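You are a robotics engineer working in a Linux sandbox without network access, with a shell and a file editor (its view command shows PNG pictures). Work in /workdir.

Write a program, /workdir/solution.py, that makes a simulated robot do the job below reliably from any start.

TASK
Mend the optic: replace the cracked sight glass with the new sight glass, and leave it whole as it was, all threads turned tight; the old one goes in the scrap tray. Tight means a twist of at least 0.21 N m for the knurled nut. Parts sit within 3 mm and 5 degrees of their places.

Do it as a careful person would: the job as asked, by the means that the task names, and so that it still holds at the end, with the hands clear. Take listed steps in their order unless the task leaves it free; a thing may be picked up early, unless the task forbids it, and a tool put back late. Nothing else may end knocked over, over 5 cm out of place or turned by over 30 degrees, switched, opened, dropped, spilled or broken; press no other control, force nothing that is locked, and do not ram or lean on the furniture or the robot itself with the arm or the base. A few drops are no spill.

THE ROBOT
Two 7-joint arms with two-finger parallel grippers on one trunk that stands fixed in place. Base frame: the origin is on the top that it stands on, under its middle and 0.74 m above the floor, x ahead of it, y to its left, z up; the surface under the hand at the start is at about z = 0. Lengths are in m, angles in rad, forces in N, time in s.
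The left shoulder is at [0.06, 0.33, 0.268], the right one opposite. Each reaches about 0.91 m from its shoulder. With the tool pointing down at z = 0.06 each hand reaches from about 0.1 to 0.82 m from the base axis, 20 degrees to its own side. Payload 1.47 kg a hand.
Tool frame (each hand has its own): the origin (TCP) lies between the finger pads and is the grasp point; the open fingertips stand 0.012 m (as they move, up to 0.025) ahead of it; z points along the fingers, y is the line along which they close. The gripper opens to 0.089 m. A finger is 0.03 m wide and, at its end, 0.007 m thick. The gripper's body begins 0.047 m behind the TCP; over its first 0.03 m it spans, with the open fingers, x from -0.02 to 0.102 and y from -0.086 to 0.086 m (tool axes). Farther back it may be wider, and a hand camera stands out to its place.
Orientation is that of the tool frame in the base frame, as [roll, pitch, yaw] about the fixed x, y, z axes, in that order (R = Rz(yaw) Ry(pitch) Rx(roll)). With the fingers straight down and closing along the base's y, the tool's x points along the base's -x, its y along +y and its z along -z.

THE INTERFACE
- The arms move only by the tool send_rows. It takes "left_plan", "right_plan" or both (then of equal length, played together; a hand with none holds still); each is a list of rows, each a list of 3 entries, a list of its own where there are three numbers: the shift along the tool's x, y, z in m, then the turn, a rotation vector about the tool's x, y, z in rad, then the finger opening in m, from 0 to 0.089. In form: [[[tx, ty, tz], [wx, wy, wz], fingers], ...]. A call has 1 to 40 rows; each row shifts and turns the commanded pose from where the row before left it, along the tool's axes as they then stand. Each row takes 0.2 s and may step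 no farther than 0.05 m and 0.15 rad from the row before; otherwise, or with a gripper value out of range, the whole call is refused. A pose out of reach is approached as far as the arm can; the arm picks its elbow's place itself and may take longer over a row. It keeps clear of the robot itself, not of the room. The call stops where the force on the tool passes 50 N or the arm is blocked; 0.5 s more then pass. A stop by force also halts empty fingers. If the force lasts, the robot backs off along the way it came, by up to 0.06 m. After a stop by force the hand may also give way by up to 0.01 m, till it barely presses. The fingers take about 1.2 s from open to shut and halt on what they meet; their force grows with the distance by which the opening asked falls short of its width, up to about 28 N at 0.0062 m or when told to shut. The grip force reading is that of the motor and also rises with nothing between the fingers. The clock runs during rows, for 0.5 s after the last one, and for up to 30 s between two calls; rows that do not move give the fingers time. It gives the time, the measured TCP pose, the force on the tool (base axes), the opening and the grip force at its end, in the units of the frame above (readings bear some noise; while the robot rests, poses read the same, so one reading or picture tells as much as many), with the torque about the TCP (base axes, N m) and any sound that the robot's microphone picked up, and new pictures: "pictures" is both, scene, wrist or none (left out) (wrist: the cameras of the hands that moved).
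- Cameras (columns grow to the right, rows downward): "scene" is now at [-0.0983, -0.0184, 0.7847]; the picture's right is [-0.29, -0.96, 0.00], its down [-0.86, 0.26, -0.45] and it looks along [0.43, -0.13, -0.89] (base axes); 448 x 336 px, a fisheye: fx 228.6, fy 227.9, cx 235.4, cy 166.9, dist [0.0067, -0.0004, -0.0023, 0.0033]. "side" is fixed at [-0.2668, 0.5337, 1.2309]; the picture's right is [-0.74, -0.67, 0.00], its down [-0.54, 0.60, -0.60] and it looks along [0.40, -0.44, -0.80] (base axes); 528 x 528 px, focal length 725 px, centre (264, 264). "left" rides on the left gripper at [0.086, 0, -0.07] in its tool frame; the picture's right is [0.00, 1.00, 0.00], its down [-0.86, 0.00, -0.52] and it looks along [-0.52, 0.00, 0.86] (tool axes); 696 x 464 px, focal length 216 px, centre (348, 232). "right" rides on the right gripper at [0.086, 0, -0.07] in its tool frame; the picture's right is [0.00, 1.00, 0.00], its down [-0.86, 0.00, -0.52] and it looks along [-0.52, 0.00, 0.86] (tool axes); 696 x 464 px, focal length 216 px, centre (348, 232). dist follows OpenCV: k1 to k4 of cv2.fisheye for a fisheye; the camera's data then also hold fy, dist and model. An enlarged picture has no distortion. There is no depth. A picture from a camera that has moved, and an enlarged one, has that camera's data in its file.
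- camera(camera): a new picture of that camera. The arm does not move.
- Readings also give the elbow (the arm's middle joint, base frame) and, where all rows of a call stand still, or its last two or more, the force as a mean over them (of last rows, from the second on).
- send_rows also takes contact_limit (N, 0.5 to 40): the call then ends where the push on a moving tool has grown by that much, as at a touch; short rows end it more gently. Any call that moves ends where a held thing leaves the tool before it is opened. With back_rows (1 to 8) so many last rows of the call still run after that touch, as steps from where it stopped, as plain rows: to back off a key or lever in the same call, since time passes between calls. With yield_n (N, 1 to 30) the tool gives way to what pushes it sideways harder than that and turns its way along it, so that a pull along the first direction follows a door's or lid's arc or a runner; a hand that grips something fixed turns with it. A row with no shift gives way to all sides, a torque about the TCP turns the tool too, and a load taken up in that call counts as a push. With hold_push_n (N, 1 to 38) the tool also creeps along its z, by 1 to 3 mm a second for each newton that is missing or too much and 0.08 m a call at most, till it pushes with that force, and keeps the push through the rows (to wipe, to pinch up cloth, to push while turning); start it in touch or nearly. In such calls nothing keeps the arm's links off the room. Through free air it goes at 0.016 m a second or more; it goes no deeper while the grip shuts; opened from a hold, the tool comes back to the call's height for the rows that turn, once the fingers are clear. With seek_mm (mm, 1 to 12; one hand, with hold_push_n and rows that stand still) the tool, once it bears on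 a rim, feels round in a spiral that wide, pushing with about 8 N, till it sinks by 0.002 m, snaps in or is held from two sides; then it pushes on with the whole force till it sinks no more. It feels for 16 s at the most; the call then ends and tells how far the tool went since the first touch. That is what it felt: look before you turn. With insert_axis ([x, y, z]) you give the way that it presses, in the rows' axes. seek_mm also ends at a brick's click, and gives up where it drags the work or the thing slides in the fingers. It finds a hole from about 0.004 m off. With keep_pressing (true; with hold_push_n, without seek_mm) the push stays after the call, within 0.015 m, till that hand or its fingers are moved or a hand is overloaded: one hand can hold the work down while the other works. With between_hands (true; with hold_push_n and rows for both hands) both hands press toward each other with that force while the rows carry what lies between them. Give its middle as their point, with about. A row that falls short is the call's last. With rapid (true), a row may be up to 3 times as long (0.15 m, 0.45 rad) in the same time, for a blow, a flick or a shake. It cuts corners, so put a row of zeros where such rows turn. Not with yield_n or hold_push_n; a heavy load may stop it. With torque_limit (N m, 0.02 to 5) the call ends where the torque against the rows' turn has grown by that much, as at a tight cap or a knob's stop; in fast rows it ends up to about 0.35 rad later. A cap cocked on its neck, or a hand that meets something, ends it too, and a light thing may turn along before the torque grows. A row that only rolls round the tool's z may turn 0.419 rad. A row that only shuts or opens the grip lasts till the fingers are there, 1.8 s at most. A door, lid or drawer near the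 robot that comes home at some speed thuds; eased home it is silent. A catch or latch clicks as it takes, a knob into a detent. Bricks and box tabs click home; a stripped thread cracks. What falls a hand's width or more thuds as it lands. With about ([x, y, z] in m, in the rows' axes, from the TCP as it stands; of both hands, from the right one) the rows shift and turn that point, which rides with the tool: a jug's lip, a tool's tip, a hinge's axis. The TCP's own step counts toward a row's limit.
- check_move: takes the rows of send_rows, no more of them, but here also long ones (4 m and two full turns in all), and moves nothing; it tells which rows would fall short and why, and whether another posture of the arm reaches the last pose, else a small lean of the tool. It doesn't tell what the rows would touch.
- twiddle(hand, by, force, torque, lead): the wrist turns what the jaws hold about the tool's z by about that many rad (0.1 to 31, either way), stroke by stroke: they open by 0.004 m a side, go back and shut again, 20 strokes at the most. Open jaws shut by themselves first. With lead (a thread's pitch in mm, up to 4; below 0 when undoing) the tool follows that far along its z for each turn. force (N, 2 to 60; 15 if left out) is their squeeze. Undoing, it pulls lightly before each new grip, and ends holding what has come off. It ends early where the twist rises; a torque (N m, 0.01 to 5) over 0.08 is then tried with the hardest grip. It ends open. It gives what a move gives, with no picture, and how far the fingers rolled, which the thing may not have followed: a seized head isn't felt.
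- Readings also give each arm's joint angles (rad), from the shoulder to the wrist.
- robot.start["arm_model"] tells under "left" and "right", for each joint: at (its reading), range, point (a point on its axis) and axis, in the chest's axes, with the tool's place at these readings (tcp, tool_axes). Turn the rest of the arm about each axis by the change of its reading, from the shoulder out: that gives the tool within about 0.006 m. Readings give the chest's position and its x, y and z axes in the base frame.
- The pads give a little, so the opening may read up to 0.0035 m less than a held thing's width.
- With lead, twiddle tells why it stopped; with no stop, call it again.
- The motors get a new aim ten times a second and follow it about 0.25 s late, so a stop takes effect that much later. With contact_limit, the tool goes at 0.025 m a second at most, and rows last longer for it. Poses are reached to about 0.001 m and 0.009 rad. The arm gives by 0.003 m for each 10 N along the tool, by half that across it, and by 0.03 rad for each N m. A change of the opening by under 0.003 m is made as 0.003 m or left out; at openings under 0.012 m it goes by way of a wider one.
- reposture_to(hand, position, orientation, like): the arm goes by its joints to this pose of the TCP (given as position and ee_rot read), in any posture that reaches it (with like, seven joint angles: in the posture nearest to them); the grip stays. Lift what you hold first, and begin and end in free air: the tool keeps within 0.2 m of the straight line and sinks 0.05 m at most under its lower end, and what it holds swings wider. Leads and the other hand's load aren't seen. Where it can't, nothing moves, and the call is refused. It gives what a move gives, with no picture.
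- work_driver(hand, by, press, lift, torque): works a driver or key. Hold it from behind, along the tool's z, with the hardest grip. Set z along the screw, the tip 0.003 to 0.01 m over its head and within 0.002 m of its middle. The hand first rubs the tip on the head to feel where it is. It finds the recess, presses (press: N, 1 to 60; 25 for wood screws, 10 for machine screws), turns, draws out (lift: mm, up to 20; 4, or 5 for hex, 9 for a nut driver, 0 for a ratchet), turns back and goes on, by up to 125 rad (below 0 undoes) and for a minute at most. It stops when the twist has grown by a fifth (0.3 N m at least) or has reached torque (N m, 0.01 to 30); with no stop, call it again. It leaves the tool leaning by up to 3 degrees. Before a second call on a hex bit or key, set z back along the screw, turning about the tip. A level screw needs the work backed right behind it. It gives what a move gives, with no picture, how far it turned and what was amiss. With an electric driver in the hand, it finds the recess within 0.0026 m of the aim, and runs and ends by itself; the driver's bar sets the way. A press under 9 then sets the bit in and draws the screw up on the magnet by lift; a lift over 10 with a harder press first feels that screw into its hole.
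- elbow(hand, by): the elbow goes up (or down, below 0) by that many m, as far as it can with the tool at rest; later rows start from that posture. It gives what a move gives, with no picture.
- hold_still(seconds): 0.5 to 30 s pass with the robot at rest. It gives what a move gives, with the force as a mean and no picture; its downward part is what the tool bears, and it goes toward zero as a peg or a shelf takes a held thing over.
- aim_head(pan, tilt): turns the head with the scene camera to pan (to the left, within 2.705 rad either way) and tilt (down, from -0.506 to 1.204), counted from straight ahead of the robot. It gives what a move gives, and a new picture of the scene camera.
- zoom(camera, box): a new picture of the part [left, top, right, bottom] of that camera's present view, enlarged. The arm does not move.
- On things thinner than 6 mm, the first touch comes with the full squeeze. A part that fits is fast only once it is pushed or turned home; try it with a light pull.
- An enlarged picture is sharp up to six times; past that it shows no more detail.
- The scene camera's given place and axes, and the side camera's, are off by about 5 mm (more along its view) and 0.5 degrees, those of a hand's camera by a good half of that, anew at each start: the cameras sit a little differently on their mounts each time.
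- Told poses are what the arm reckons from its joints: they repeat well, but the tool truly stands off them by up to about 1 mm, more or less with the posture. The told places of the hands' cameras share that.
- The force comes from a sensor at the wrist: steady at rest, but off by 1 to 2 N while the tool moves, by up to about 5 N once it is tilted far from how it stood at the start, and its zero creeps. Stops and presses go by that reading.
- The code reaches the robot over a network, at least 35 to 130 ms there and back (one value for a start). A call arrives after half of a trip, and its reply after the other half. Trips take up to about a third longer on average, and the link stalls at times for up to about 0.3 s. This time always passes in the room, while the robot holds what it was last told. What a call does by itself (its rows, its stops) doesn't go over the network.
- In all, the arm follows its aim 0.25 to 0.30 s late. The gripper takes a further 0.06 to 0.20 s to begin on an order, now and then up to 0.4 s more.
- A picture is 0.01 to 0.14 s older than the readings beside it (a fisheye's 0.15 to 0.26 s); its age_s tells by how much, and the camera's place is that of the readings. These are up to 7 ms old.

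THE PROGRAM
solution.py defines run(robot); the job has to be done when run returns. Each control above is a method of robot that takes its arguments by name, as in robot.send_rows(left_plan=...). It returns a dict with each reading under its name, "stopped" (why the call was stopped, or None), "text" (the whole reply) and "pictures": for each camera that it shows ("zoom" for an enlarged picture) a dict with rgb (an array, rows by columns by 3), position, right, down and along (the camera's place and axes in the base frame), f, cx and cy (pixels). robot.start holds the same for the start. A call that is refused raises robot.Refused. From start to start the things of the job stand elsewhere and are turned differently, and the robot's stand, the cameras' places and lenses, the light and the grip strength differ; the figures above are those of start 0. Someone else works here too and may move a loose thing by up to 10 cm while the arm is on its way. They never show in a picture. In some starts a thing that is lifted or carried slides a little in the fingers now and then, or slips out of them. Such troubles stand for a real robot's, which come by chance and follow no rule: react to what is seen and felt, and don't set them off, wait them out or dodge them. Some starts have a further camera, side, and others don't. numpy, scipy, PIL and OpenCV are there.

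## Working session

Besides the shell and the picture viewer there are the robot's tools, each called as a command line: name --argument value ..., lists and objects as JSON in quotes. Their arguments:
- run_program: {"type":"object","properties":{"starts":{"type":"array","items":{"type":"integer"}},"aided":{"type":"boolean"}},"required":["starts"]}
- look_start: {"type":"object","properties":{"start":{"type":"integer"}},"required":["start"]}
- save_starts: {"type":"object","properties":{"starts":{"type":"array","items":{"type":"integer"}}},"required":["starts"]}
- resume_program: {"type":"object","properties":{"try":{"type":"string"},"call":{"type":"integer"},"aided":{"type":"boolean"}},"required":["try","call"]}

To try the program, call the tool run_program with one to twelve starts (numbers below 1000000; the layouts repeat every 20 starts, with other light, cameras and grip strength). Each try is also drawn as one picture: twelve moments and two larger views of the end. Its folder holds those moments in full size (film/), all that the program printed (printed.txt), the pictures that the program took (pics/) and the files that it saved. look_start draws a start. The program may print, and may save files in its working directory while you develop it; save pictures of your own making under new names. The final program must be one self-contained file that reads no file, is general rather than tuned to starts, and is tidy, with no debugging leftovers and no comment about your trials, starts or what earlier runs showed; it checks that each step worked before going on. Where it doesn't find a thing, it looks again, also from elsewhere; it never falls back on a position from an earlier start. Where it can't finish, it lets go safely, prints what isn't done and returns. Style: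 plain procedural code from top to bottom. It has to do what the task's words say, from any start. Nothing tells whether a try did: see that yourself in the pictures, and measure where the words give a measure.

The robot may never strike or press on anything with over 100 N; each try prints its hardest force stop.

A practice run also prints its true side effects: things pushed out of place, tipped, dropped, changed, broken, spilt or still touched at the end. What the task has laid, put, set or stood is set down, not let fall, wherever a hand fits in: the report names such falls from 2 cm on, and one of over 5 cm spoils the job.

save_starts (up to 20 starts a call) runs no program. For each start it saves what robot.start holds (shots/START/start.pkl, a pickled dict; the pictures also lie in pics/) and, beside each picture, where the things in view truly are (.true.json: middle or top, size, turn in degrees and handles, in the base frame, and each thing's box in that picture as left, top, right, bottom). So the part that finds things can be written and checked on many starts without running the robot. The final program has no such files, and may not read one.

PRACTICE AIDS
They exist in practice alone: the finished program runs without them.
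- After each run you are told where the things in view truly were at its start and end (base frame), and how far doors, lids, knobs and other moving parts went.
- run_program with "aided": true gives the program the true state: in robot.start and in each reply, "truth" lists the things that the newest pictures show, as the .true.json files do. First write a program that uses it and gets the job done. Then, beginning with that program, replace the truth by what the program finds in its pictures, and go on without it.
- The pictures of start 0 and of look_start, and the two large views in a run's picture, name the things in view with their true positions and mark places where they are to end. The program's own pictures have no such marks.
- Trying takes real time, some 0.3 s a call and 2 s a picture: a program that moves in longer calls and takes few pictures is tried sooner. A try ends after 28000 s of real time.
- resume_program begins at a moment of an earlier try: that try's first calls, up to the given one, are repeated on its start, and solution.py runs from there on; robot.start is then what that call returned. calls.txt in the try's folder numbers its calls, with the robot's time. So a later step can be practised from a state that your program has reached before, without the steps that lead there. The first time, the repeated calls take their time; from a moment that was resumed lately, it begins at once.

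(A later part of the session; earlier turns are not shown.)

View /workdir/v/side0.png

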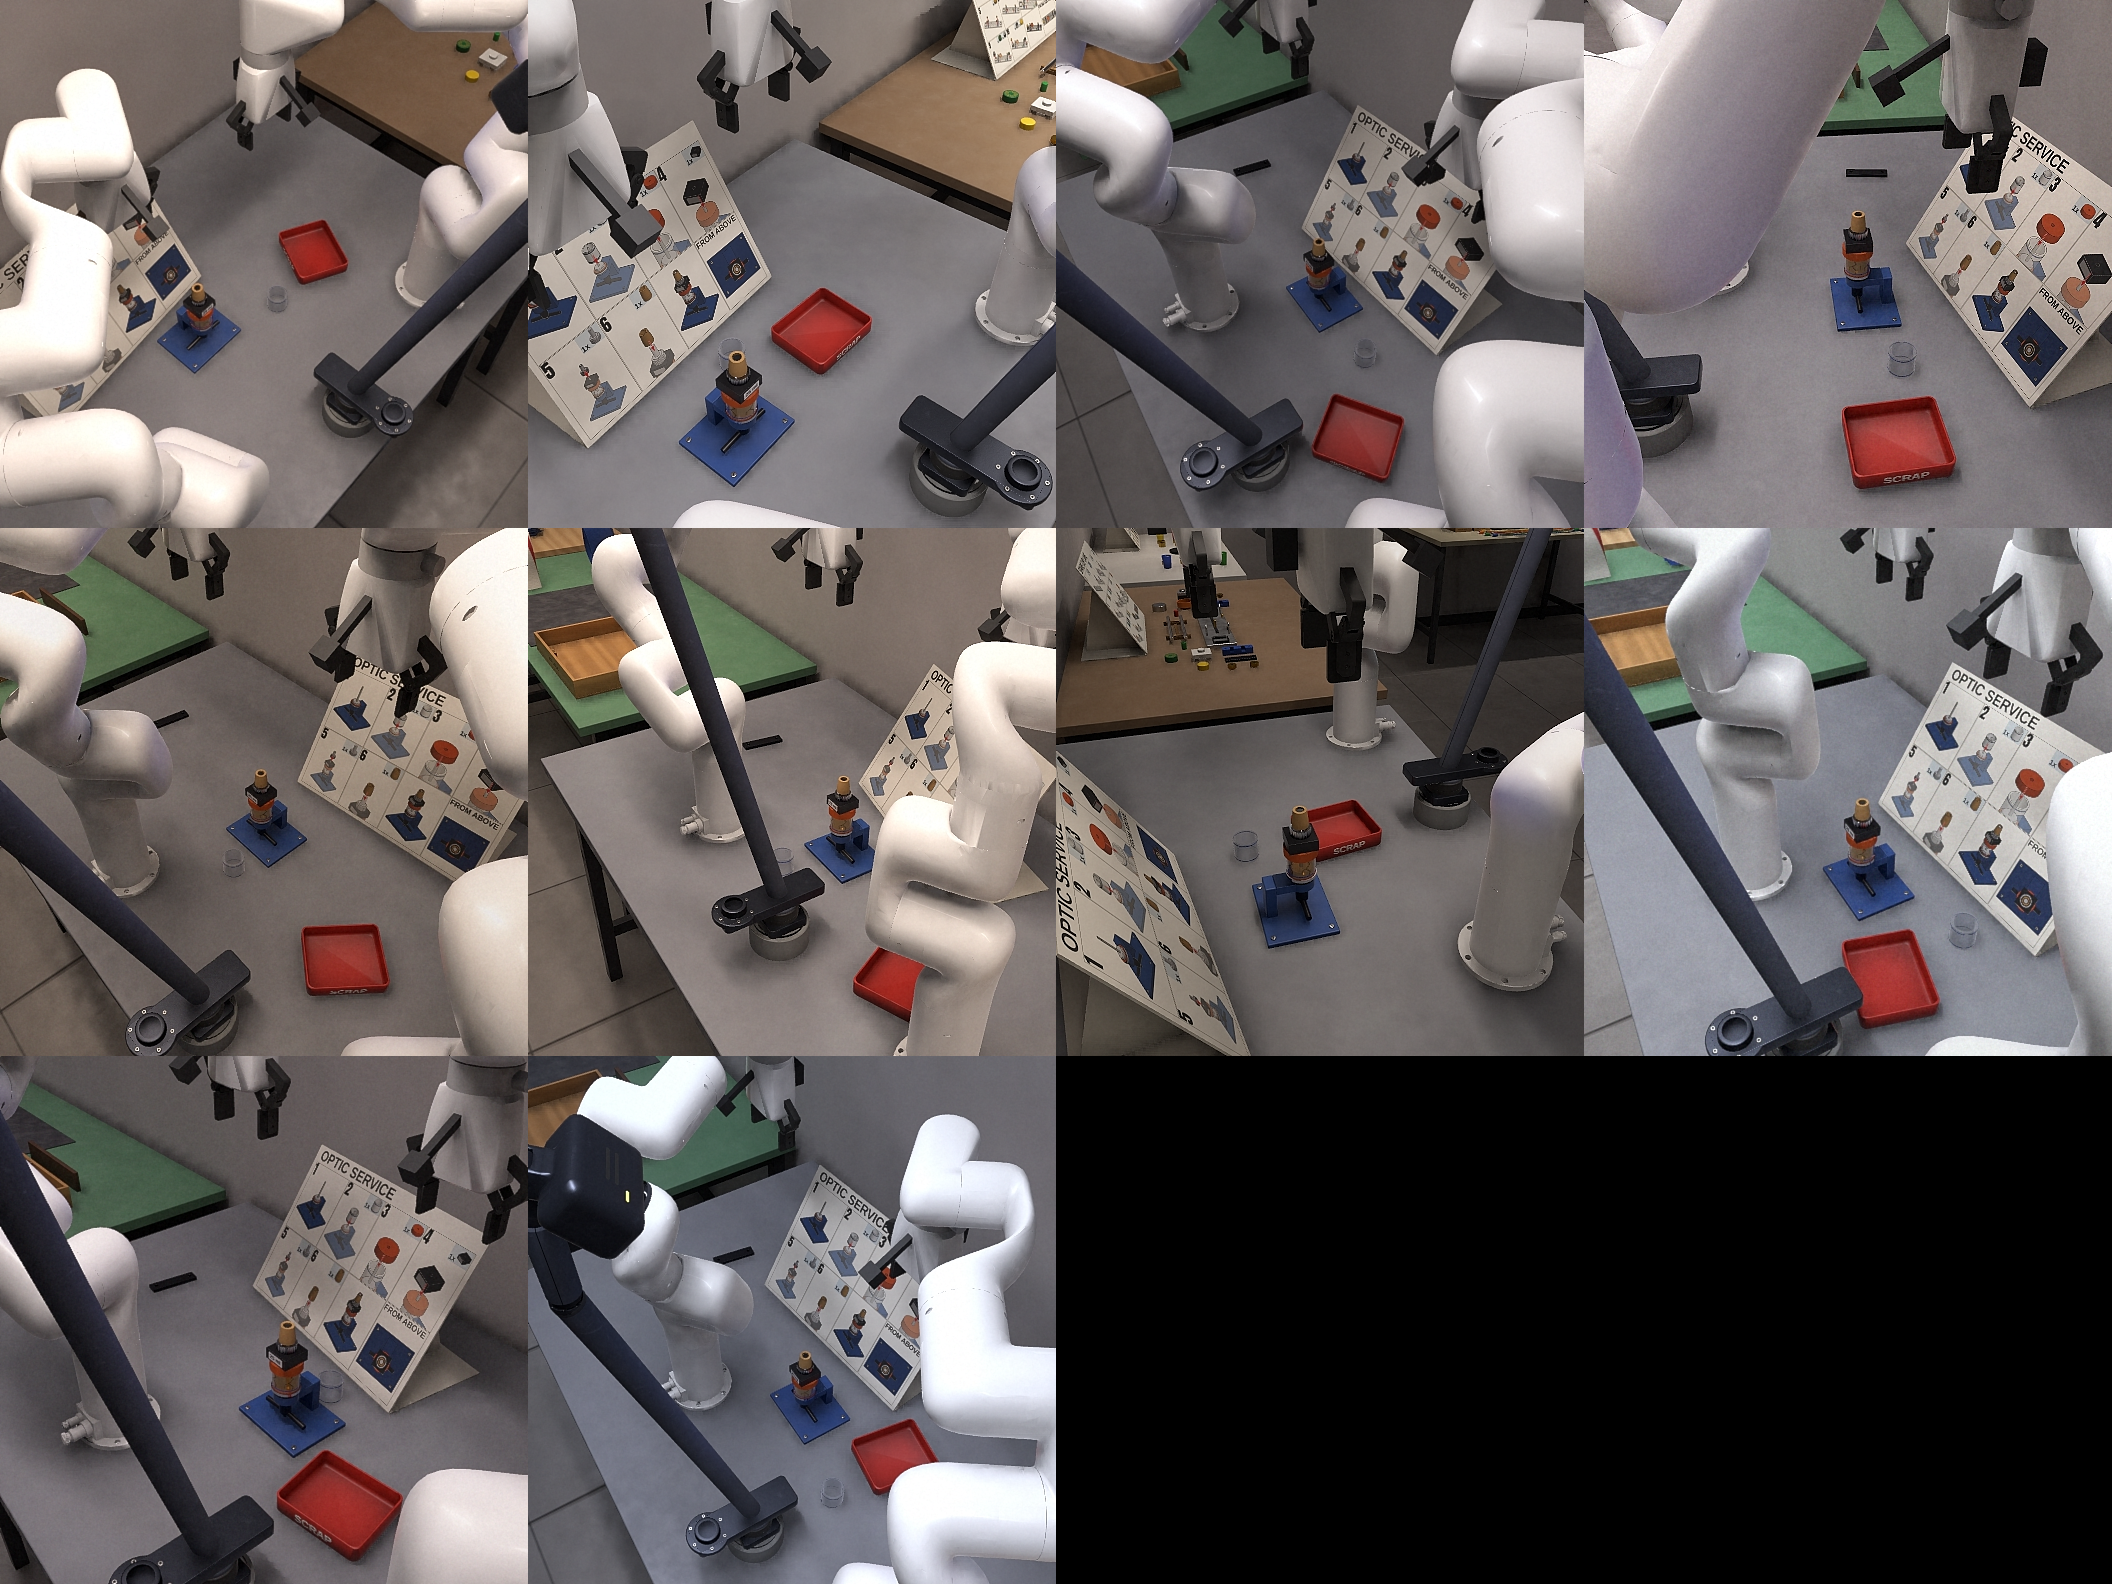

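View /workdir/v/side1.png

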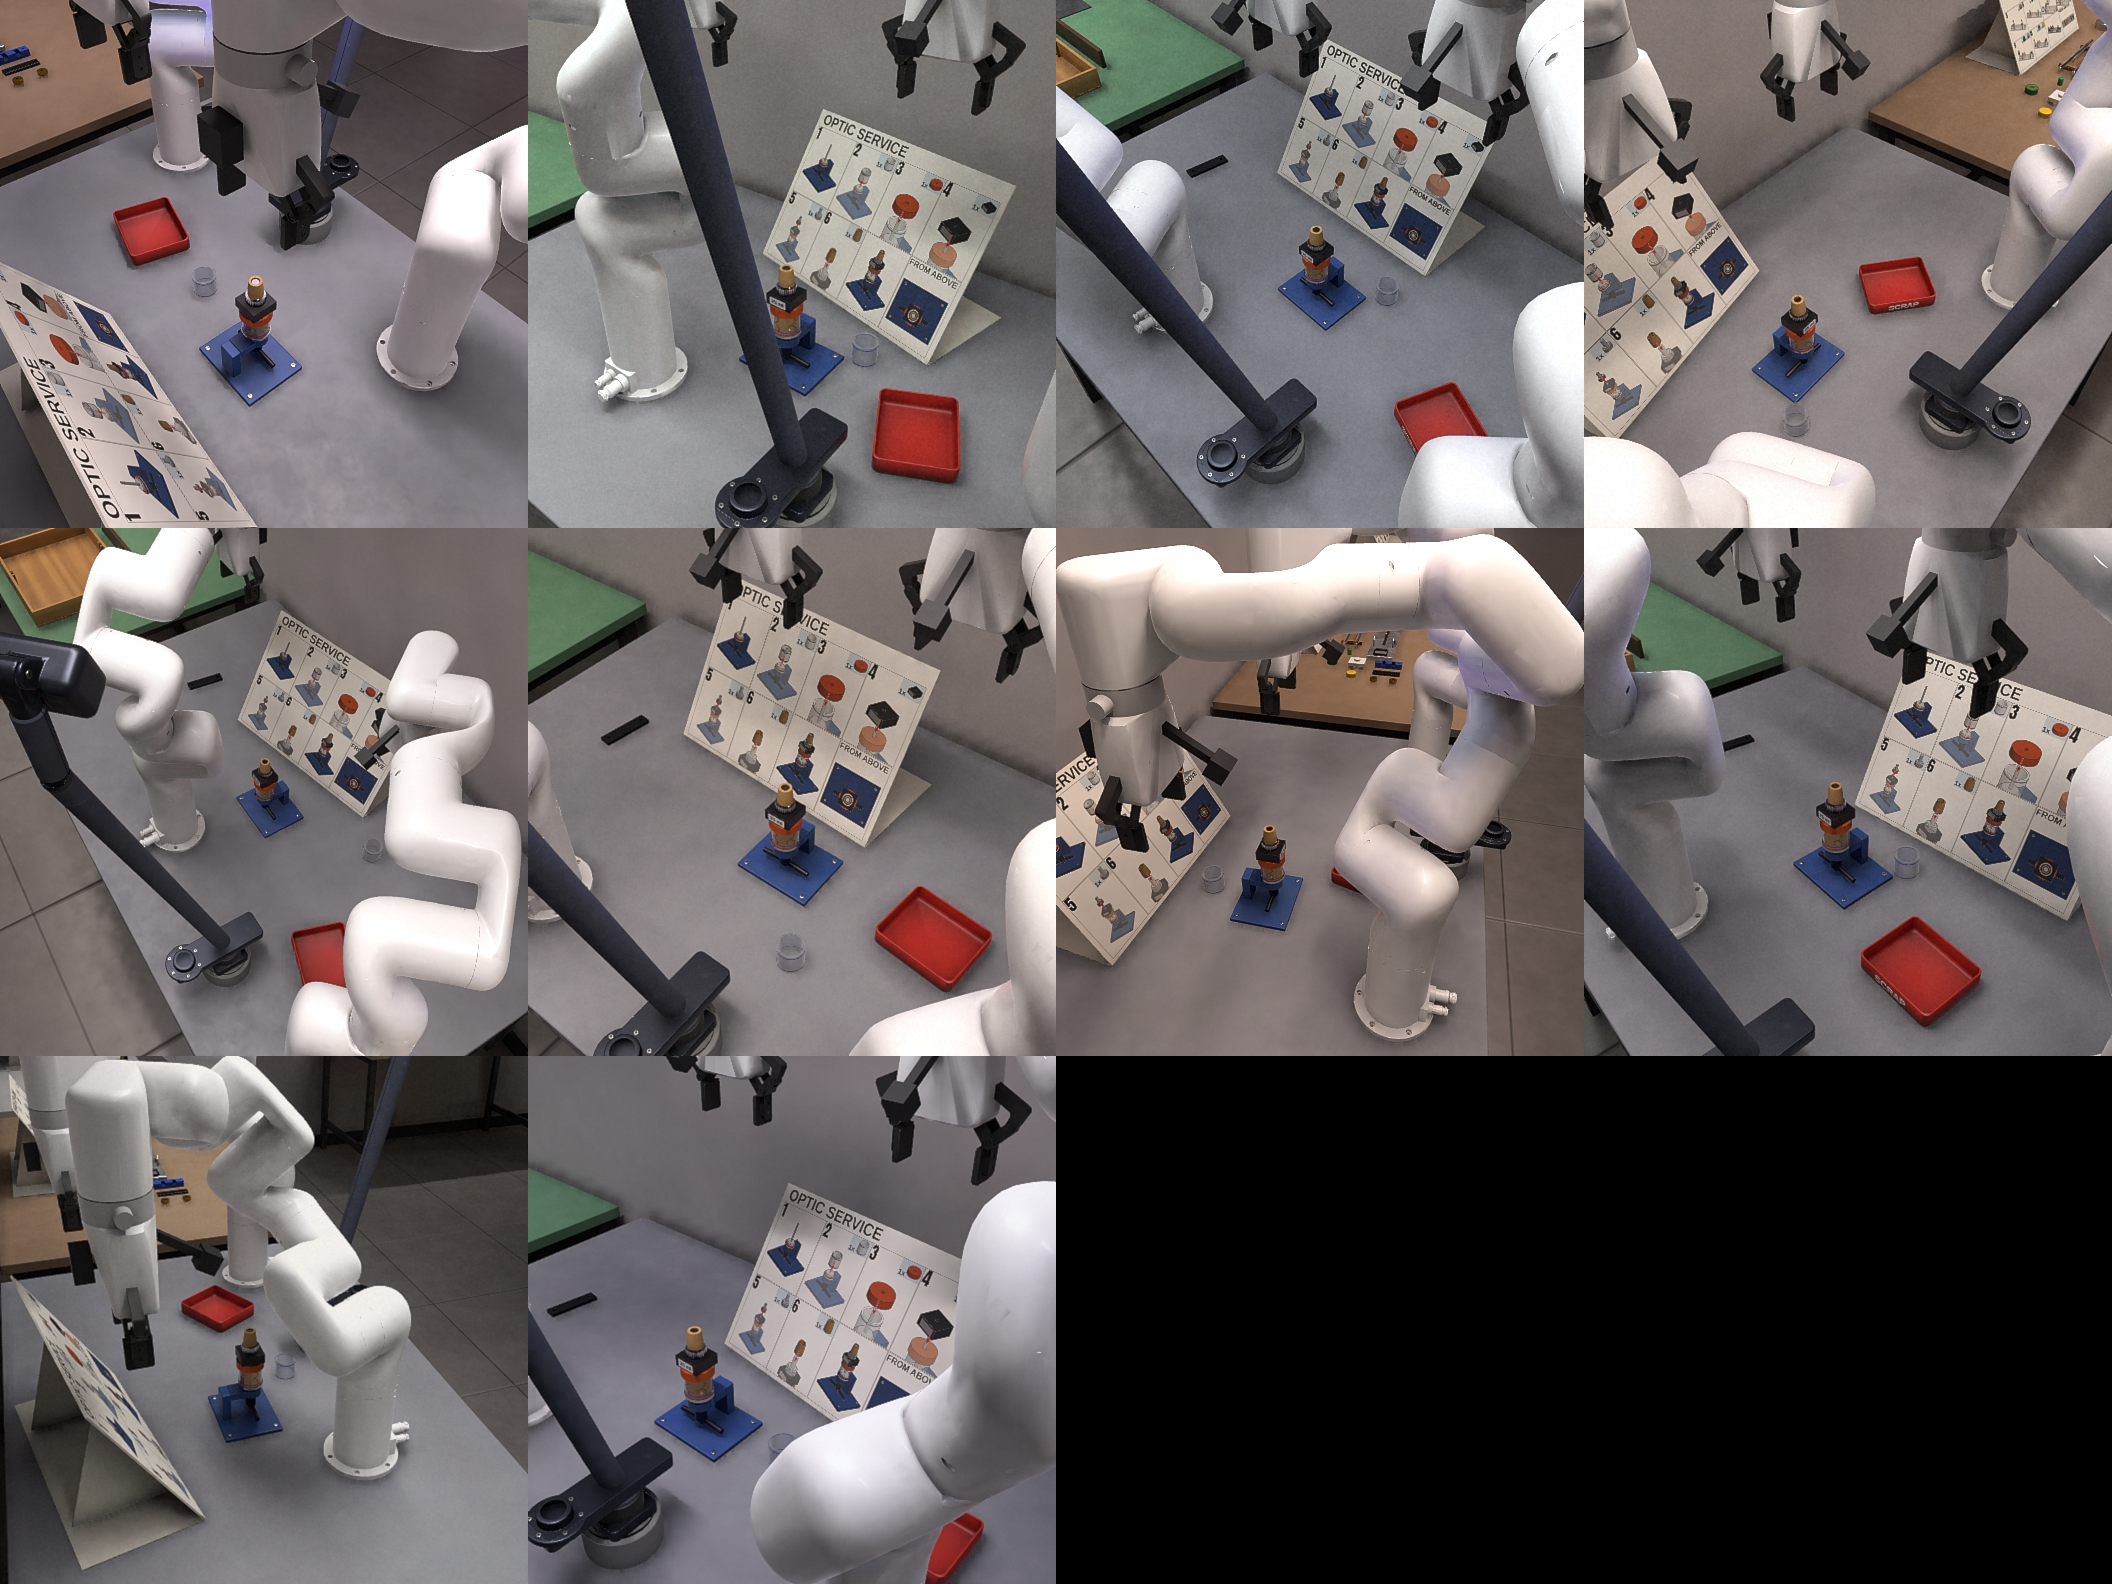

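```bash
cd /workdir; cat > solution.py <<'EOF'
import numpy as np, os
from scipy.spatial.transform import Rotation as Rot
def run(robot):
    print(os.getcwd(), os.listdir('.'), os.path.exists('/workdir/shots'))
    print([a for a in dir(robot) if not a.startswith('_')])
    for box in ([150,40,430,320],[170,60,300,190],[280,110,410,240],[150,150,280,280],[260,190,390,320],[205,240,325,380],[220,245,300,325]):
        r=robot.zoom(camera='side',box=box)
        print(r['text'], {k:(v.shape if k=='rgb' else v) for k,v in r['pictures']['zoom'].items()})
EOF
```

```text
(no output)
```

run_program --starts '[15]' --aided true

```text
start 15: the program ran to its end; ended at 0 s after 7 calls; force stops 0; side effects: none; picture: runs/002_start15/film.png
truly, at the start (base frame, m): new sight glass middle [0.182, -0.034, 0.019], turned 148.0 degrees; top seal middle [0.305, 0.07, 0.116], turned -90.0 degrees; optic head middle [0.305, 0.07, 0.132], turned -90.0 degrees; knurled nut middle [0.305, 0.07, 0.16], turned -90.0 degrees; cork middle [0.305, 0.07, 0.168], turned -90.0 degrees; cracked sight glass middle [0.305, 0.07, 0.095], turned -90.0 degrees; optic scrap top [0.325, -0.176, 0.004], turned 84.0 degrees; leaflet middle [0.524, 0.199, 0.133], turned -94.0 degrees; scrap tray middle [0.325, -0.176, 0.015], turned 84.0 degrees
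truly, at the end (base frame, m): new sight glass middle [0.182, -0.034, 0.019], turned 148.0 degrees; top seal middle [0.305, 0.07, 0.116], turned -90.0 degrees; optic head middle [0.305, 0.07, 0.132], turned -90.0 degrees; knurled nut middle [0.305, 0.07, 0.16], turned -90.0 degrees; cork middle [0.305, 0.07, 0.168], turned -90.0 degrees; cracked sight glass middle [0.305, 0.07, 0.095], turned -90.0 degrees; optic scrap top [0.325, -0.176, 0.004], turned 84.0 degrees; leaflet middle [0.524, 0.199, 0.133], turned -94.0 degrees; scrap tray middle [0.325, -0.176, 0.015], turned 84.0 degrees
/workdir/runs/002_start15 ['.link', 'solution.py', 'printed.txt', 'pics'] True
['Refused', 'start']
1.89 times; it has an f, cx and cy of its own {'position': array([-0.253 , -0.3645,  0.8846]), 'right': array([ 0.6048, -0.7964,  0.    ]), 'down': array([-0.566 , -0.4297, -0.7036]), 'along': array([ 0.5603,  0.4255, -0.7106]), 'f': 1367.8, 'cx': 215.0, 'cy': 422.4, 'age_s': 0.095, 'rgb': (528, 528, 3)}
4.06 times; it has an f, cx and cy of its own {'position': array([-0.253 , -0.3645,  0.8846]), 'right': array([ 0.6048, -0.7964,  0.    ]), 'down': array([-0.566 , -0.4297, -0.7036]), 'along': array([ 0.5603,  0.4255, -0.7106]), 'f': 2946.0, 'cx': 381.8, 'cy': 828.6, 'age_s': 0.099, 'rgb': (528, 528, 3)}
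4.06 times; it has an f, cx and cy of its own {'position': array([-0.253 , -0.3645,  0.8846]), 'right': array([ 0.6048, -0.7964,  0.    ]), 'down': array([-0.566 , -0.4297, -0.7036]), 'along': array([ 0.5603,  0.4255, -0.7106]), 'f': 2946.0, 'cx': -65.0, 'cy': 625.5, 'age_s': 0.092, 'rgb': (528, 528, 3)}
4.06 times; it has an f, cx and cy of its own {'position': array([-0.253 , -0.3645,  0.8846]), 'right': array([ 0.6048, -0.7964,  0.    ]), 'down': array([-0.566 , -0.4297, -0.7036]), 'along': array([ 0.5603,  0.4255, -0.7106]), 'f': 2946.0, 'cx': 463.0, 'cy': 463.0, 'age_s': 0.086, 'rgb': (528, 528, 3)}
4.06 times; it has an f, cx and cy of its own {'position': array([-0.253 , -0.3645,  0.8846]), 'right': array([ 0.6048, -0.7964,  0.    ]), 'down': array([-0.566 , -0.4297, -0.7036]), 'along': array([ 0.5603,  0.4255, -0.7106]), 'f': 2946.0, 'cx': 16.2, 'cy': 300.6, 'age_s': 0.079, 'rgb': (528, 528, 3)}
3.77 times; it has an f, cx and cy of its own {'position': array([-0.253 , -0.3645,  0.8846]), 'right': array([ 0.6048, -0.7964,  0.    ]), 'down': array([-0.566 , -0.4297, -0.7036]), 'along': array([ 0.5603,  0.4255, -0.7106]), 'f': 2735.5, 'cx': 260.2, 'cy': 90.5, 'age_s': 0.082, 'rgb': (528, 528, 3)}
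6.60 times; it has an f, cx and cy of its own {'position': array([-0.253 , -0.3645,  0.8846]), 'right': array([ 0.6048, -0.7964,  0.    ]), 'down': array([-0.566 , -0.4297, -0.7036]), 'along': array([ 0.5603,  0.4255, -0.7106]), 'f': 4787.2, 'cx': 290.4, 'cy': 125.4, 'age_s': 0.076, 'rgb': (528, 528, 3)}
```

```bash
cd /workdir; ls runs/002_start15 runs/002_start15/pics; cat > mont.py <<'EOF'
import sys
from PIL import Image
def mont(files,out,cols=3,scale=1.0):
    ims=[Image.open(f).convert('RGB') for f in files]
    if scale!=1: ims=[i.resize((int(i.width*scale),int(i.height*scale)),Image.LANCZOS) for i in ims]
    w=max(i.width for i in ims);h=max(i.height for i in ims)
    rows=(len(ims)+cols-1)//cols
    m=Image.new('RGB',(w*cols,h*rows))
    for k,i in enumerate(ims): m.paste(i,((k%cols)*w,(k//cols)*h))
    m.save(out)
if __name__=='__main__':
    mont(sys.argv[4:],sys.argv[1],int(sys.argv[2]),float(sys.argv[3]))
EOF
python3 mont.py v/a.png 3 1 $(ls runs/002_start15/pics/*zoom*.png | tail -6)
```

```text
runs/002_start15:
calls.txt
film
film.png
pics
printed.txt
solution.py

runs/002_start15/pics:
000_left.json
000_left.png
000_right.json
000_right.png
000_scene.json
000_scene.png
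000_side.json
000_side.png
001_zoom.json
001_zoom.png
002_zoom.json
002_zoom.png
003_zoom.json
003_zoom.png
004_zoom.json
004_zoom.png
005_zoom.json
005_zoom.png
006_zoom.json
006_zoom.png
007_zoom.json
007_zoom.png
```

View /workdir/v/a.png

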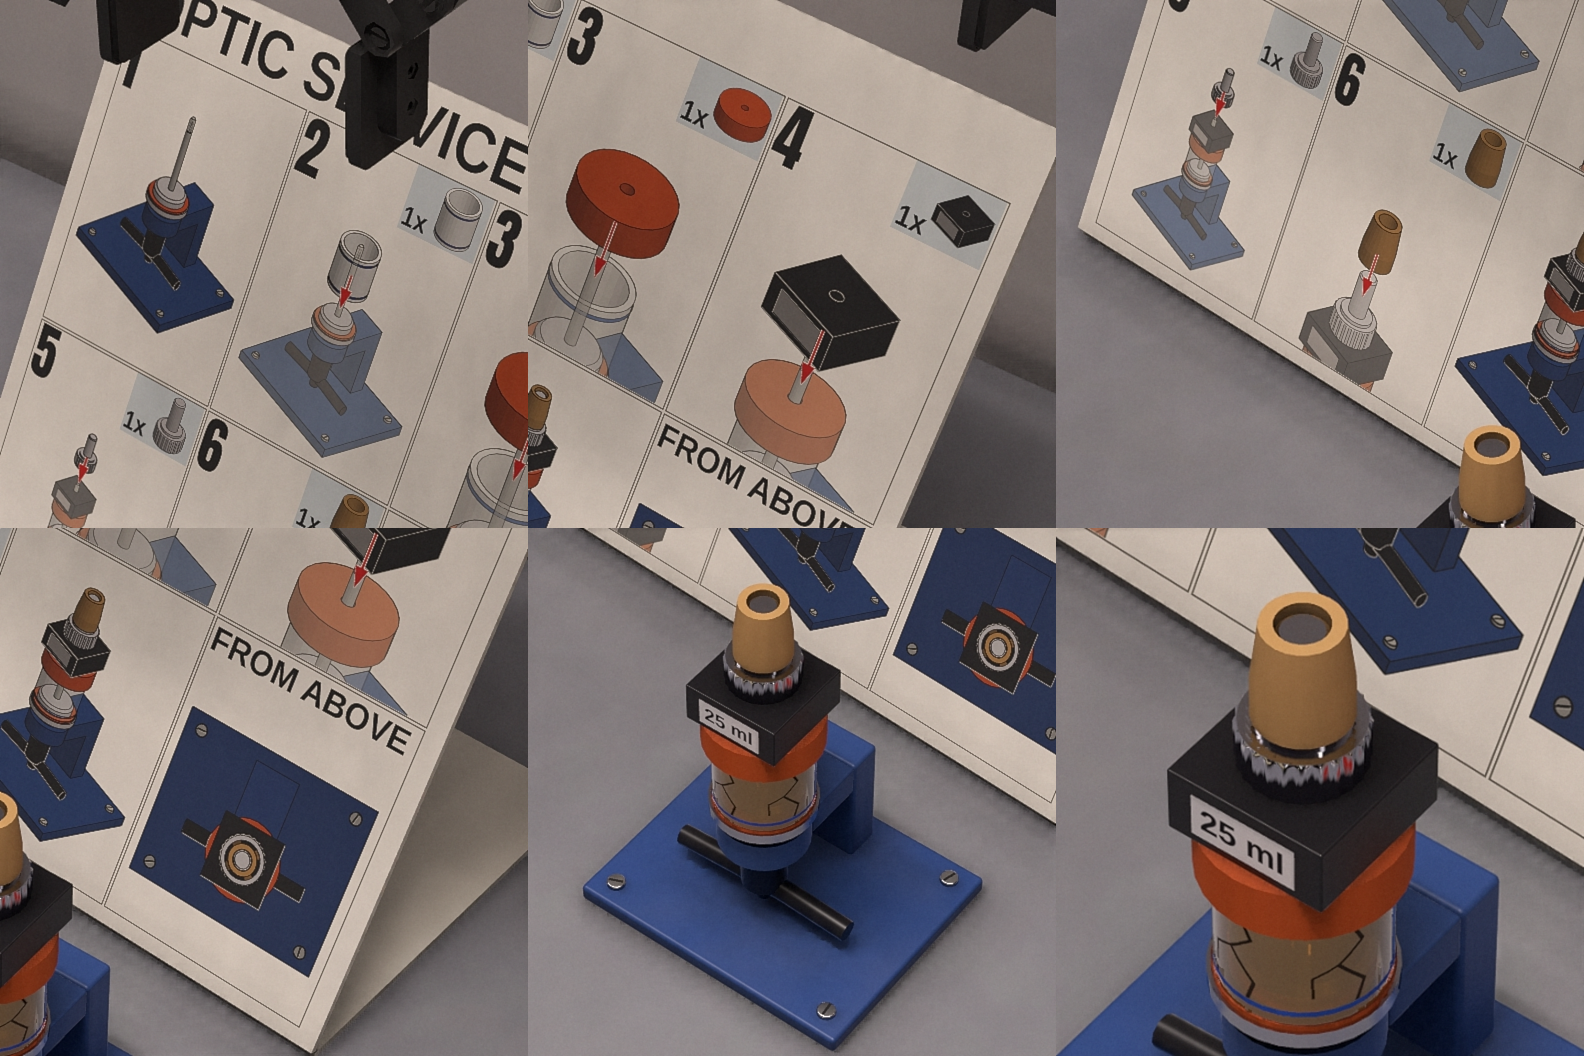

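```bash
cd /workdir; cat > dev.py <<'EOF'
import numpy as np
from scipy.spatial.transform import Rotation as Rot
np.set_printoptions(precision=4,suppress=True,linewidth=200)
class S: pass
s=S()
def init(robot):
    s.robot=robot; s.last=robot.start; s.w={h:robot.start[h+'_gripper_width'] for h in('left','right')}
    s.w={h:(0.089 if v>0.085 else v) for h,v in s.w.items()}
def down(yaw=0.0):
    return Rot.from_euler('z',yaw).as_matrix()@np.diag([-1.,1,-1])
def pose(h='left'):
    return np.array(s.last[h+'_position']),Rot.from_euler('xyz',s.last[h+'_ee_rot']).as_matrix()
def tip(w): return 0.012+np.sqrt(0.055**2-(0.035465-(0.089-w)/2)**2)-0.042039
def rep(tag,r,h='left'):
    s.last=r if h+'_position' in r else s.last
    extra=[l for l in r['text'].split('\n') if not l.startswith(('left_','right_','chest','head pan','time_s'))]
    if h+'_position' in r:
        p,R=pose(h)
        print(f"[{tag}] t={r['time_s']:.1f} p={p} rv={Rot.from_matrix(R@down().T).as_rotvec()} F={r[h+'_contact_force']} T={r[h+'_ft_torque']} w={r[h+'_gripper_width']} g={r[h+'_finger_force']} j7={r[h+'_joint angles'][6]} stop={r['stopped']}",extra)
    else: print(tag,extra)
    return r
def rows(p,R,w,h='left',step=0.04,ang=0.14):
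    p0,R0=pose(h); p=np.array(p,float)
    rv=Rot.from_matrix(R0.T@R).as_rotvec()
    n=int(max(1,np.ceil(np.linalg.norm(p-p0)/step),np.ceil(np.linalg.norm(rv)/ang)))
    out=[];Rk=R0
    for k in range(n):
        out.append([list(Rk.T@(p-p0)/n),list(rv/n),w]); Rk=Rk@Rot.from_rotvec(rv/n).as_matrix()
    return out
def go(p,R=None,w=None,h='left',step=0.04,tag='go',**kw):
    if R is None: R=pose(h)[1]
    if w is None: w=s.w[h]
    s.w[h]=w
    return rep(tag,s.robot.send_rows(**{h+'_plan':rows(p,R,w,h,step)},**kw),h)
def still(n=1,w=None,h='left',tag='still',**kw):
    if w is None: w=s.w[h]
    s.w[h]=w
    return rep(tag,s.robot.send_rows(**{h+'_plan':[[[0,0,0],[0,0,0],w]]*n},**kw),h)
def truth(r=None):
    r=r or s.last
    t=r.get('truth')
    if isinstance(t,dict): t=t.get('things',t)
    return {x['name']:x for x in t} if t else {}
def ptruth(r=None):
    for k,x in truth(r).items():
        if k not in('leaflet','optic scrap','clamp bar','scrap tray'): print('     ',k,x.get('centre'),x.get('yaw'),x.get('tilt'))
def proj(c,P):
    d=np.array(P)-c['position']; z=d@c['along']
    return np.stack([c['cx']+c['f']*(d@c['right'])/z,c['cy']+c['f']*(d@c['down'])/z],-1)
def zoomat(cam,P,rad):
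    c=s.robot.camera(camera=cam)['pictures'][cam]
    u=proj(c,P); z=(np.array(P)-c['position'])@c['along']; r=c['f']*rad/z
    H,W=c['rgb'].shape[:2]; a=W/H
    r=min(r,H/2)
    x=np.clip(u[0],r*a,W-r*a);y=np.clip(u[1],r,H-r)
    return s.robot.zoom(camera=cam,box=[float(x-r*a),float(y-r),float(x+r*a),float(y+r)])
EOF
cat > solution.py <<'EOF'
import sys; sys.path.insert(0,'/workdir')
from dev import *
def run(robot):
    init(robot)
    print(robot.start['truth'])
    A=np.array(truth(robot.start)['cork']['centre'][:2])
    # right hand as an observer
    go([0.30,-0.2,0.35],h='right')
    go([*A,0.30],down())
    go([*A,0.22],down())
    zoomat('left',[*A,0.15],0.05)
    go([*A,0.168],down(),w=0.05,step=0.02)
    still(3)
    zoomat('side',[*A,0.15],0.07)
    zoomat('left',[*A,0.15],0.04)
    still(1,w=0.02)
    still(3)
    zoomat('side',[*A,0.15],0.07)
    r=rep('tw',robot.twiddle(hand='left',by=-6.0,force=30,lead=-1.0))
    print(r['text'])
    r=zoomat('side',[*A,0.15],0.07); ptruth(r)
    r=rep('tw',robot.twiddle(hand='left',by=-6.0,force=30,lead=-1.0))
    r=zoomat('side',[*A,0.15],0.07); ptruth(r)
EOF
```

```text
(no output)
```

run_program --starts '[15]' --aided true

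```text
start 15: the program ran to its end; ended at 67 s after 21 calls; force stops 0; side effects: none; picture: runs/003_start15/film.png
truly, at the start (base frame, m): new sight glass middle [0.182, -0.034, 0.019], turned 148.0 degrees; top seal middle [0.305, 0.07, 0.116], turned -90.0 degrees; optic head middle [0.305, 0.07, 0.132], turned -90.0 degrees; knurled nut middle [0.305, 0.07, 0.16], turned -90.0 degrees; cork middle [0.305, 0.07, 0.168], turned -90.0 degrees; cracked sight glass middle [0.305, 0.07, 0.095], turned -90.0 degrees; optic scrap top [0.325, -0.176, 0.004], turned 84.0 degrees; leaflet middle [0.524, 0.199, 0.133], turned -94.0 degrees; scrap tray middle [0.325, -0.176, 0.015], turned 84.0 degrees
truly, at the end (base frame, m): new sight glass middle [0.182, -0.034, 0.019], turned 148.0 degrees; top seal middle [0.305, 0.07, 0.116], turned -90.0 degrees; optic head middle [0.305, 0.07, 0.132], turned -89.0 degrees; knurled nut middle [0.305, 0.07, 0.162], turned -138.0 degrees; cork middle [0.305, 0.07, 0.17], turned -138.0 degrees; cracked sight glass middle [0.305, 0.07, 0.095], turned -90.0 degrees; optic scrap top [0.325, -0.176, 0.004], turned 84.0 degrees; leaflet middle [0.524, 0.199, 0.133], turned -94.0 degrees; scrap tray middle [0.325, -0.176, 0.015], turned 84.0 degrees
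None ["left joints allow a turn about the tool's z of: [0.873, -6.109]"]
[still] t=6.3 p=[0.3053 0.0699 0.1683] rv=[0.0016 0.     0.0016] F=[-0.1, -0.1, 0.0] T=[0.01, -0.02, 0.0] w=0.0502 g=0.2 j7=-2.265 stop=None ["left joints allow a turn about the tool's z of: [0.873, -6.109]"]
[still] t=8.0 p=[0.3053 0.0697 0.1683] rv=[0.0004 0.     0.0016] F=[0.0, -0.8, 0.1] T=[-0.01, 0.0, 0.01] w=0.03 g=25.5 j7=-2.265 stop=None ["left joints allow a turn about the tool's z of: [0.873, -6.109]"]
[still] t=9.1 p=[0.3053 0.0697 0.1683] rv=[0.0004 0.     0.0016] F=[0.0, -1.0, 0.1] T=[0.0, 0.0, 0.01] w=0.03 g=26.0 j7=-2.265 stop=None ["left joints allow a turn about the tool's z of: [0.873, -6.109]"]
[tw] t=42.3 p=[0.3057 0.0695 0.1689] rv=[-0.0102  0.0097  2.8445] F=[0.0, -0.2, 0.0] T=[0.02, 0.0, 0.0] w=0.0452 g=0.1 j7=0.435 stop=None ['fingers rolled: -6.004', 'strokes: 4']
time_s: 42.3
left_position: [0.3057, 0.0695, 0.1689]
left_ee_rot: [3.136, -0.008, -0.297]
left_contact_force: [0.0, -0.2, 0.0]
left_mean force: [-0.04, -0.23, 0.06]
left_ft_torque: [0.02, 0.0, 0.0]
left_gripper_width: 0.0452
left_finger_force: 0.1
left_joint angles: [0.548, -0.318, 0.26, 2.536, 0.103, 0.908, 0.435]
left_elbow: [0.0161, 0.3409, 0.5619]
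right_position: [0.2997, -0.1997, 0.3491]
right_ee_rot: [-3.141, 0.0, 3.142]
right_contact_force: [-0.1, 0.4, 0.1]
right_mean force: [-0.12, 0.4, 0.16]
right_ft_torque: [-0.06, 0.0, 0.01]
right_gripper_width: 0.0888
right_finger_force: 0.0
right_joint angles: [0.885, -0.726, -0.248, 2.286, -0.164, 1.567, -2.443]
right_elbow: [-0.0289, -0.459, 0.5209]
chest position: [-0.0001, 0.0, 0.268]
chest axes: [[1.0, 0.0, 0.0], [0.0, 1.0, 0.0], [0.0, 0.0, 1.0]]
head pan, tilt: [-0.38, 0.744]
fingers rolled: -6.004
strokes: 4
      new sight glass [0.182, -0.034, 0.019] 148.0 0
      top seal [0.305, 0.07, 0.116] -90.0 0
      optic head [0.305, 0.07, 0.132] -89.0 0
      knurled nut [0.305, 0.07, 0.161] -123.0 0
      cork [0.305, 0.07, 0.169] -123.0 0
      cracked sight glass [0.305, 0.07, 0.095] -90.0 0
[tw] t=67.2 p=[0.3049 0.0695 0.1699] rv=[-0.0034 -0.0096 -0.5706] F=[0.0, 0.1, 0.0] T=[-0.02, 0.0, 0.01] w=0.0446 g=0.1 j7=2.993 stop=None ['fingers rolled: -6.004', 'strokes: 3']
      new sight glass [0.182, -0.034, 0.019] 148.0 0
      top seal [0.305, 0.07, 0.116] -90.0 0
      optic head [0.305, 0.07, 0.132] -89.0 0
      knurled nut [0.305, 0.07, 0.162] -138.0 0
      cork [0.305, 0.07, 0.17] -138.0 0
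      cracked sight glass [0.305, 0.07, 0.095] -90.0 0
```

```bash
cd /workdir; head -c 2500 runs/003_start15/printed.txt | tail -c 1200; cat runs/003_start15/calls.txt | cut -c1-150; python3 mont.py v/a.png 3 1 $(ls runs/003_start15/pics/*zoom*.png)
```

```text
 0.4, 0.2] T=[-0.07, 0.0, 0.0] w=0.0888 g=0.1 j7=-2.443 stop=None ["right joints allow a turn about the tool's z of: [6.283, -2.094]"]
[go] t=2.8 p=[0.3055 0.0702 0.3001] rv=[ 0.0016 -0.002   0.0016] F=[0.2, 0.0, 0.1] T=[0.0, 0.03, 0.0] w=0.0888 g=0.0 j7=-2.253 stop=None ["left joints allow a turn about the tool's z of: [0.873, -6.283]"]
[go] t=3.9 p=[0.304  0.0695 0.22  ] rv=[0.0016 0.002  0.0016] F=[0.1, 0.2, -0.3] T=[-0.05, 0.01, -0.01] w=0.0888 g=0.0 j7=-2.257 stop=None ["left joints allow a turn about the tool's z of: [0.873, -6.109]"]
[go] t=5.2 p=[0.3055 0.0702 0.1674] rv=[0.0036 0.002  0.0016] F=[-0.3, 0.0, -0.2] T=[0.03, -0.05, 0.01] w=0.0502 g=0.1 j7=-2.265 stop=None ["left joints allow a turn about the tool's z of: [0.873, -6.109]"]
[still] t=6.3 p=[0.3053 0.0699 0.1683] rv=[0.0016 0.     0.0016] F=[-0.1, -0.1, 0.0] T=[0.01, -0.02, 0.0] w=0.0502 g=0.2 j7=-2.265 stop=None ["left joints allow a turn about the tool's z of: [0.873, -6.109]"]
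[still] t=8.0 p=[0.3053 0.0697 0.1683] rv=[0.0004 0.     0.0016] F=[0.0, -0.8, 0.1] T=[-0.01, 0.0, 0.01] w=0.03 g=25.5 j7=-2.265 stop=None ["left joints allow a turn about the tool's z of: [0.873, -6.109]"]
[still] t=9.1 p=[0.3053 0.06971 1.4 s send_rows
2 2.8 s send_rows
3 3.9 s send_rows
4 4.0 s camera
5 4.0 s zoom
6 5.2 s send_rows
7 6.3 s send_rows
8 6.4 s camera
9 6.5 s zoom
10 6.5 s camera
11 6.6 s zoom
12 8.0 s send_rows
13 9.1 s send_rows
14 9.2 s camera
15 9.2 s zoom
16 42.3 s twiddle
17 42.3 s camera
18 42.4 s zoom
19 67.2 s twiddle
20 67.2 s camera
21 67.3 s zoom
```

View /workdir/v/a.png

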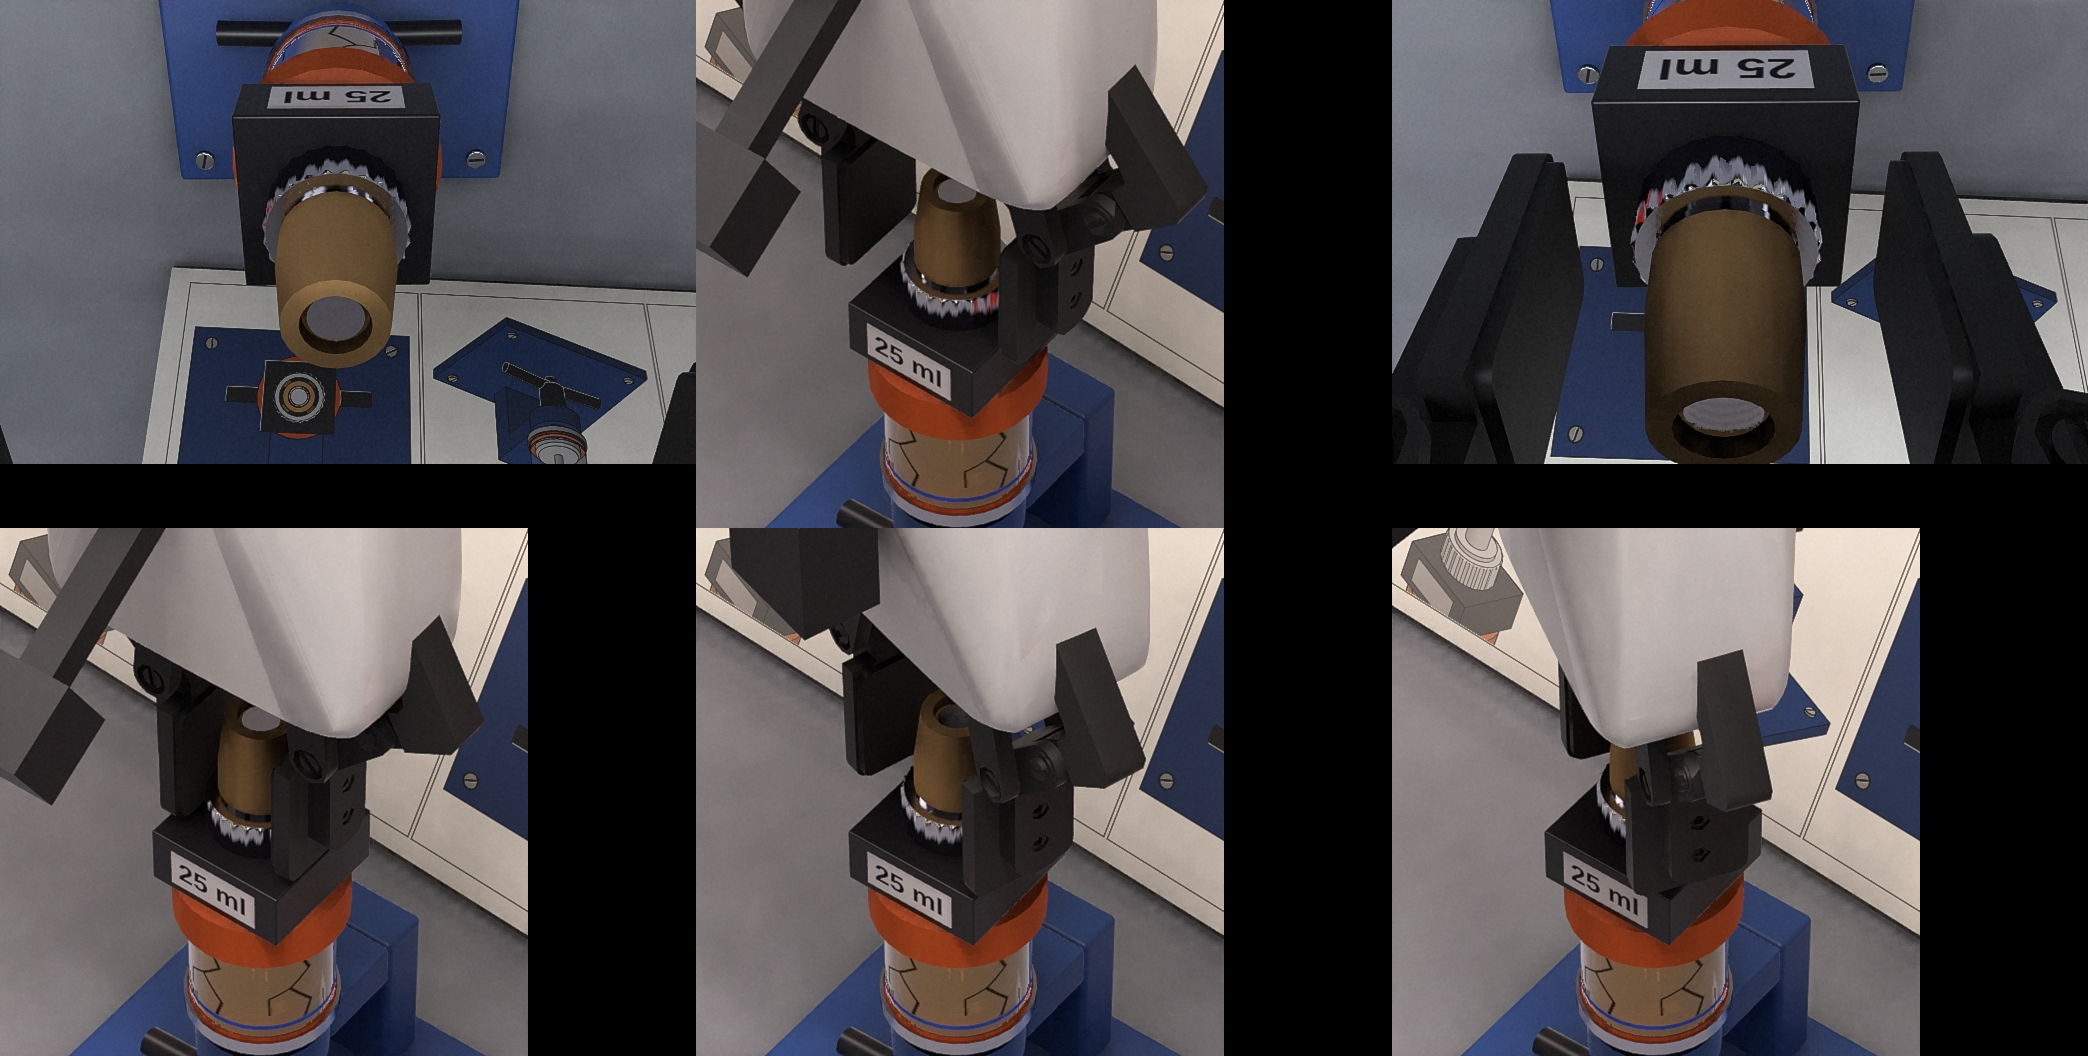

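```bash
cd /workdir; cat > solution.py <<'EOF'
import sys,time; sys.path.insert(0,'/workdir')
from dev import *
def run(robot):
    init(robot)
    A=np.array([0.305,0.07])
    for k in range(3):
        t=time.time()
        r=rep('tw',robot.twiddle(hand='left',by=-30.0,force=30,lead=-1.0))
        print('real',time.time()-t)
        z=zoomat('side',[*A,0.15],0.07); ptruth(z)
        if r['left_finger_force']>3: break
    s.w['left']=0.02
    p,R=pose()
    go(p+[0,0,0.04],step=0.005)
    z=zoomat('side',[*A,0.16],0.07); ptruth(z)
    z=zoomat('left',[*A,0.16],0.05)
EOF
```

```text
(no output)
```

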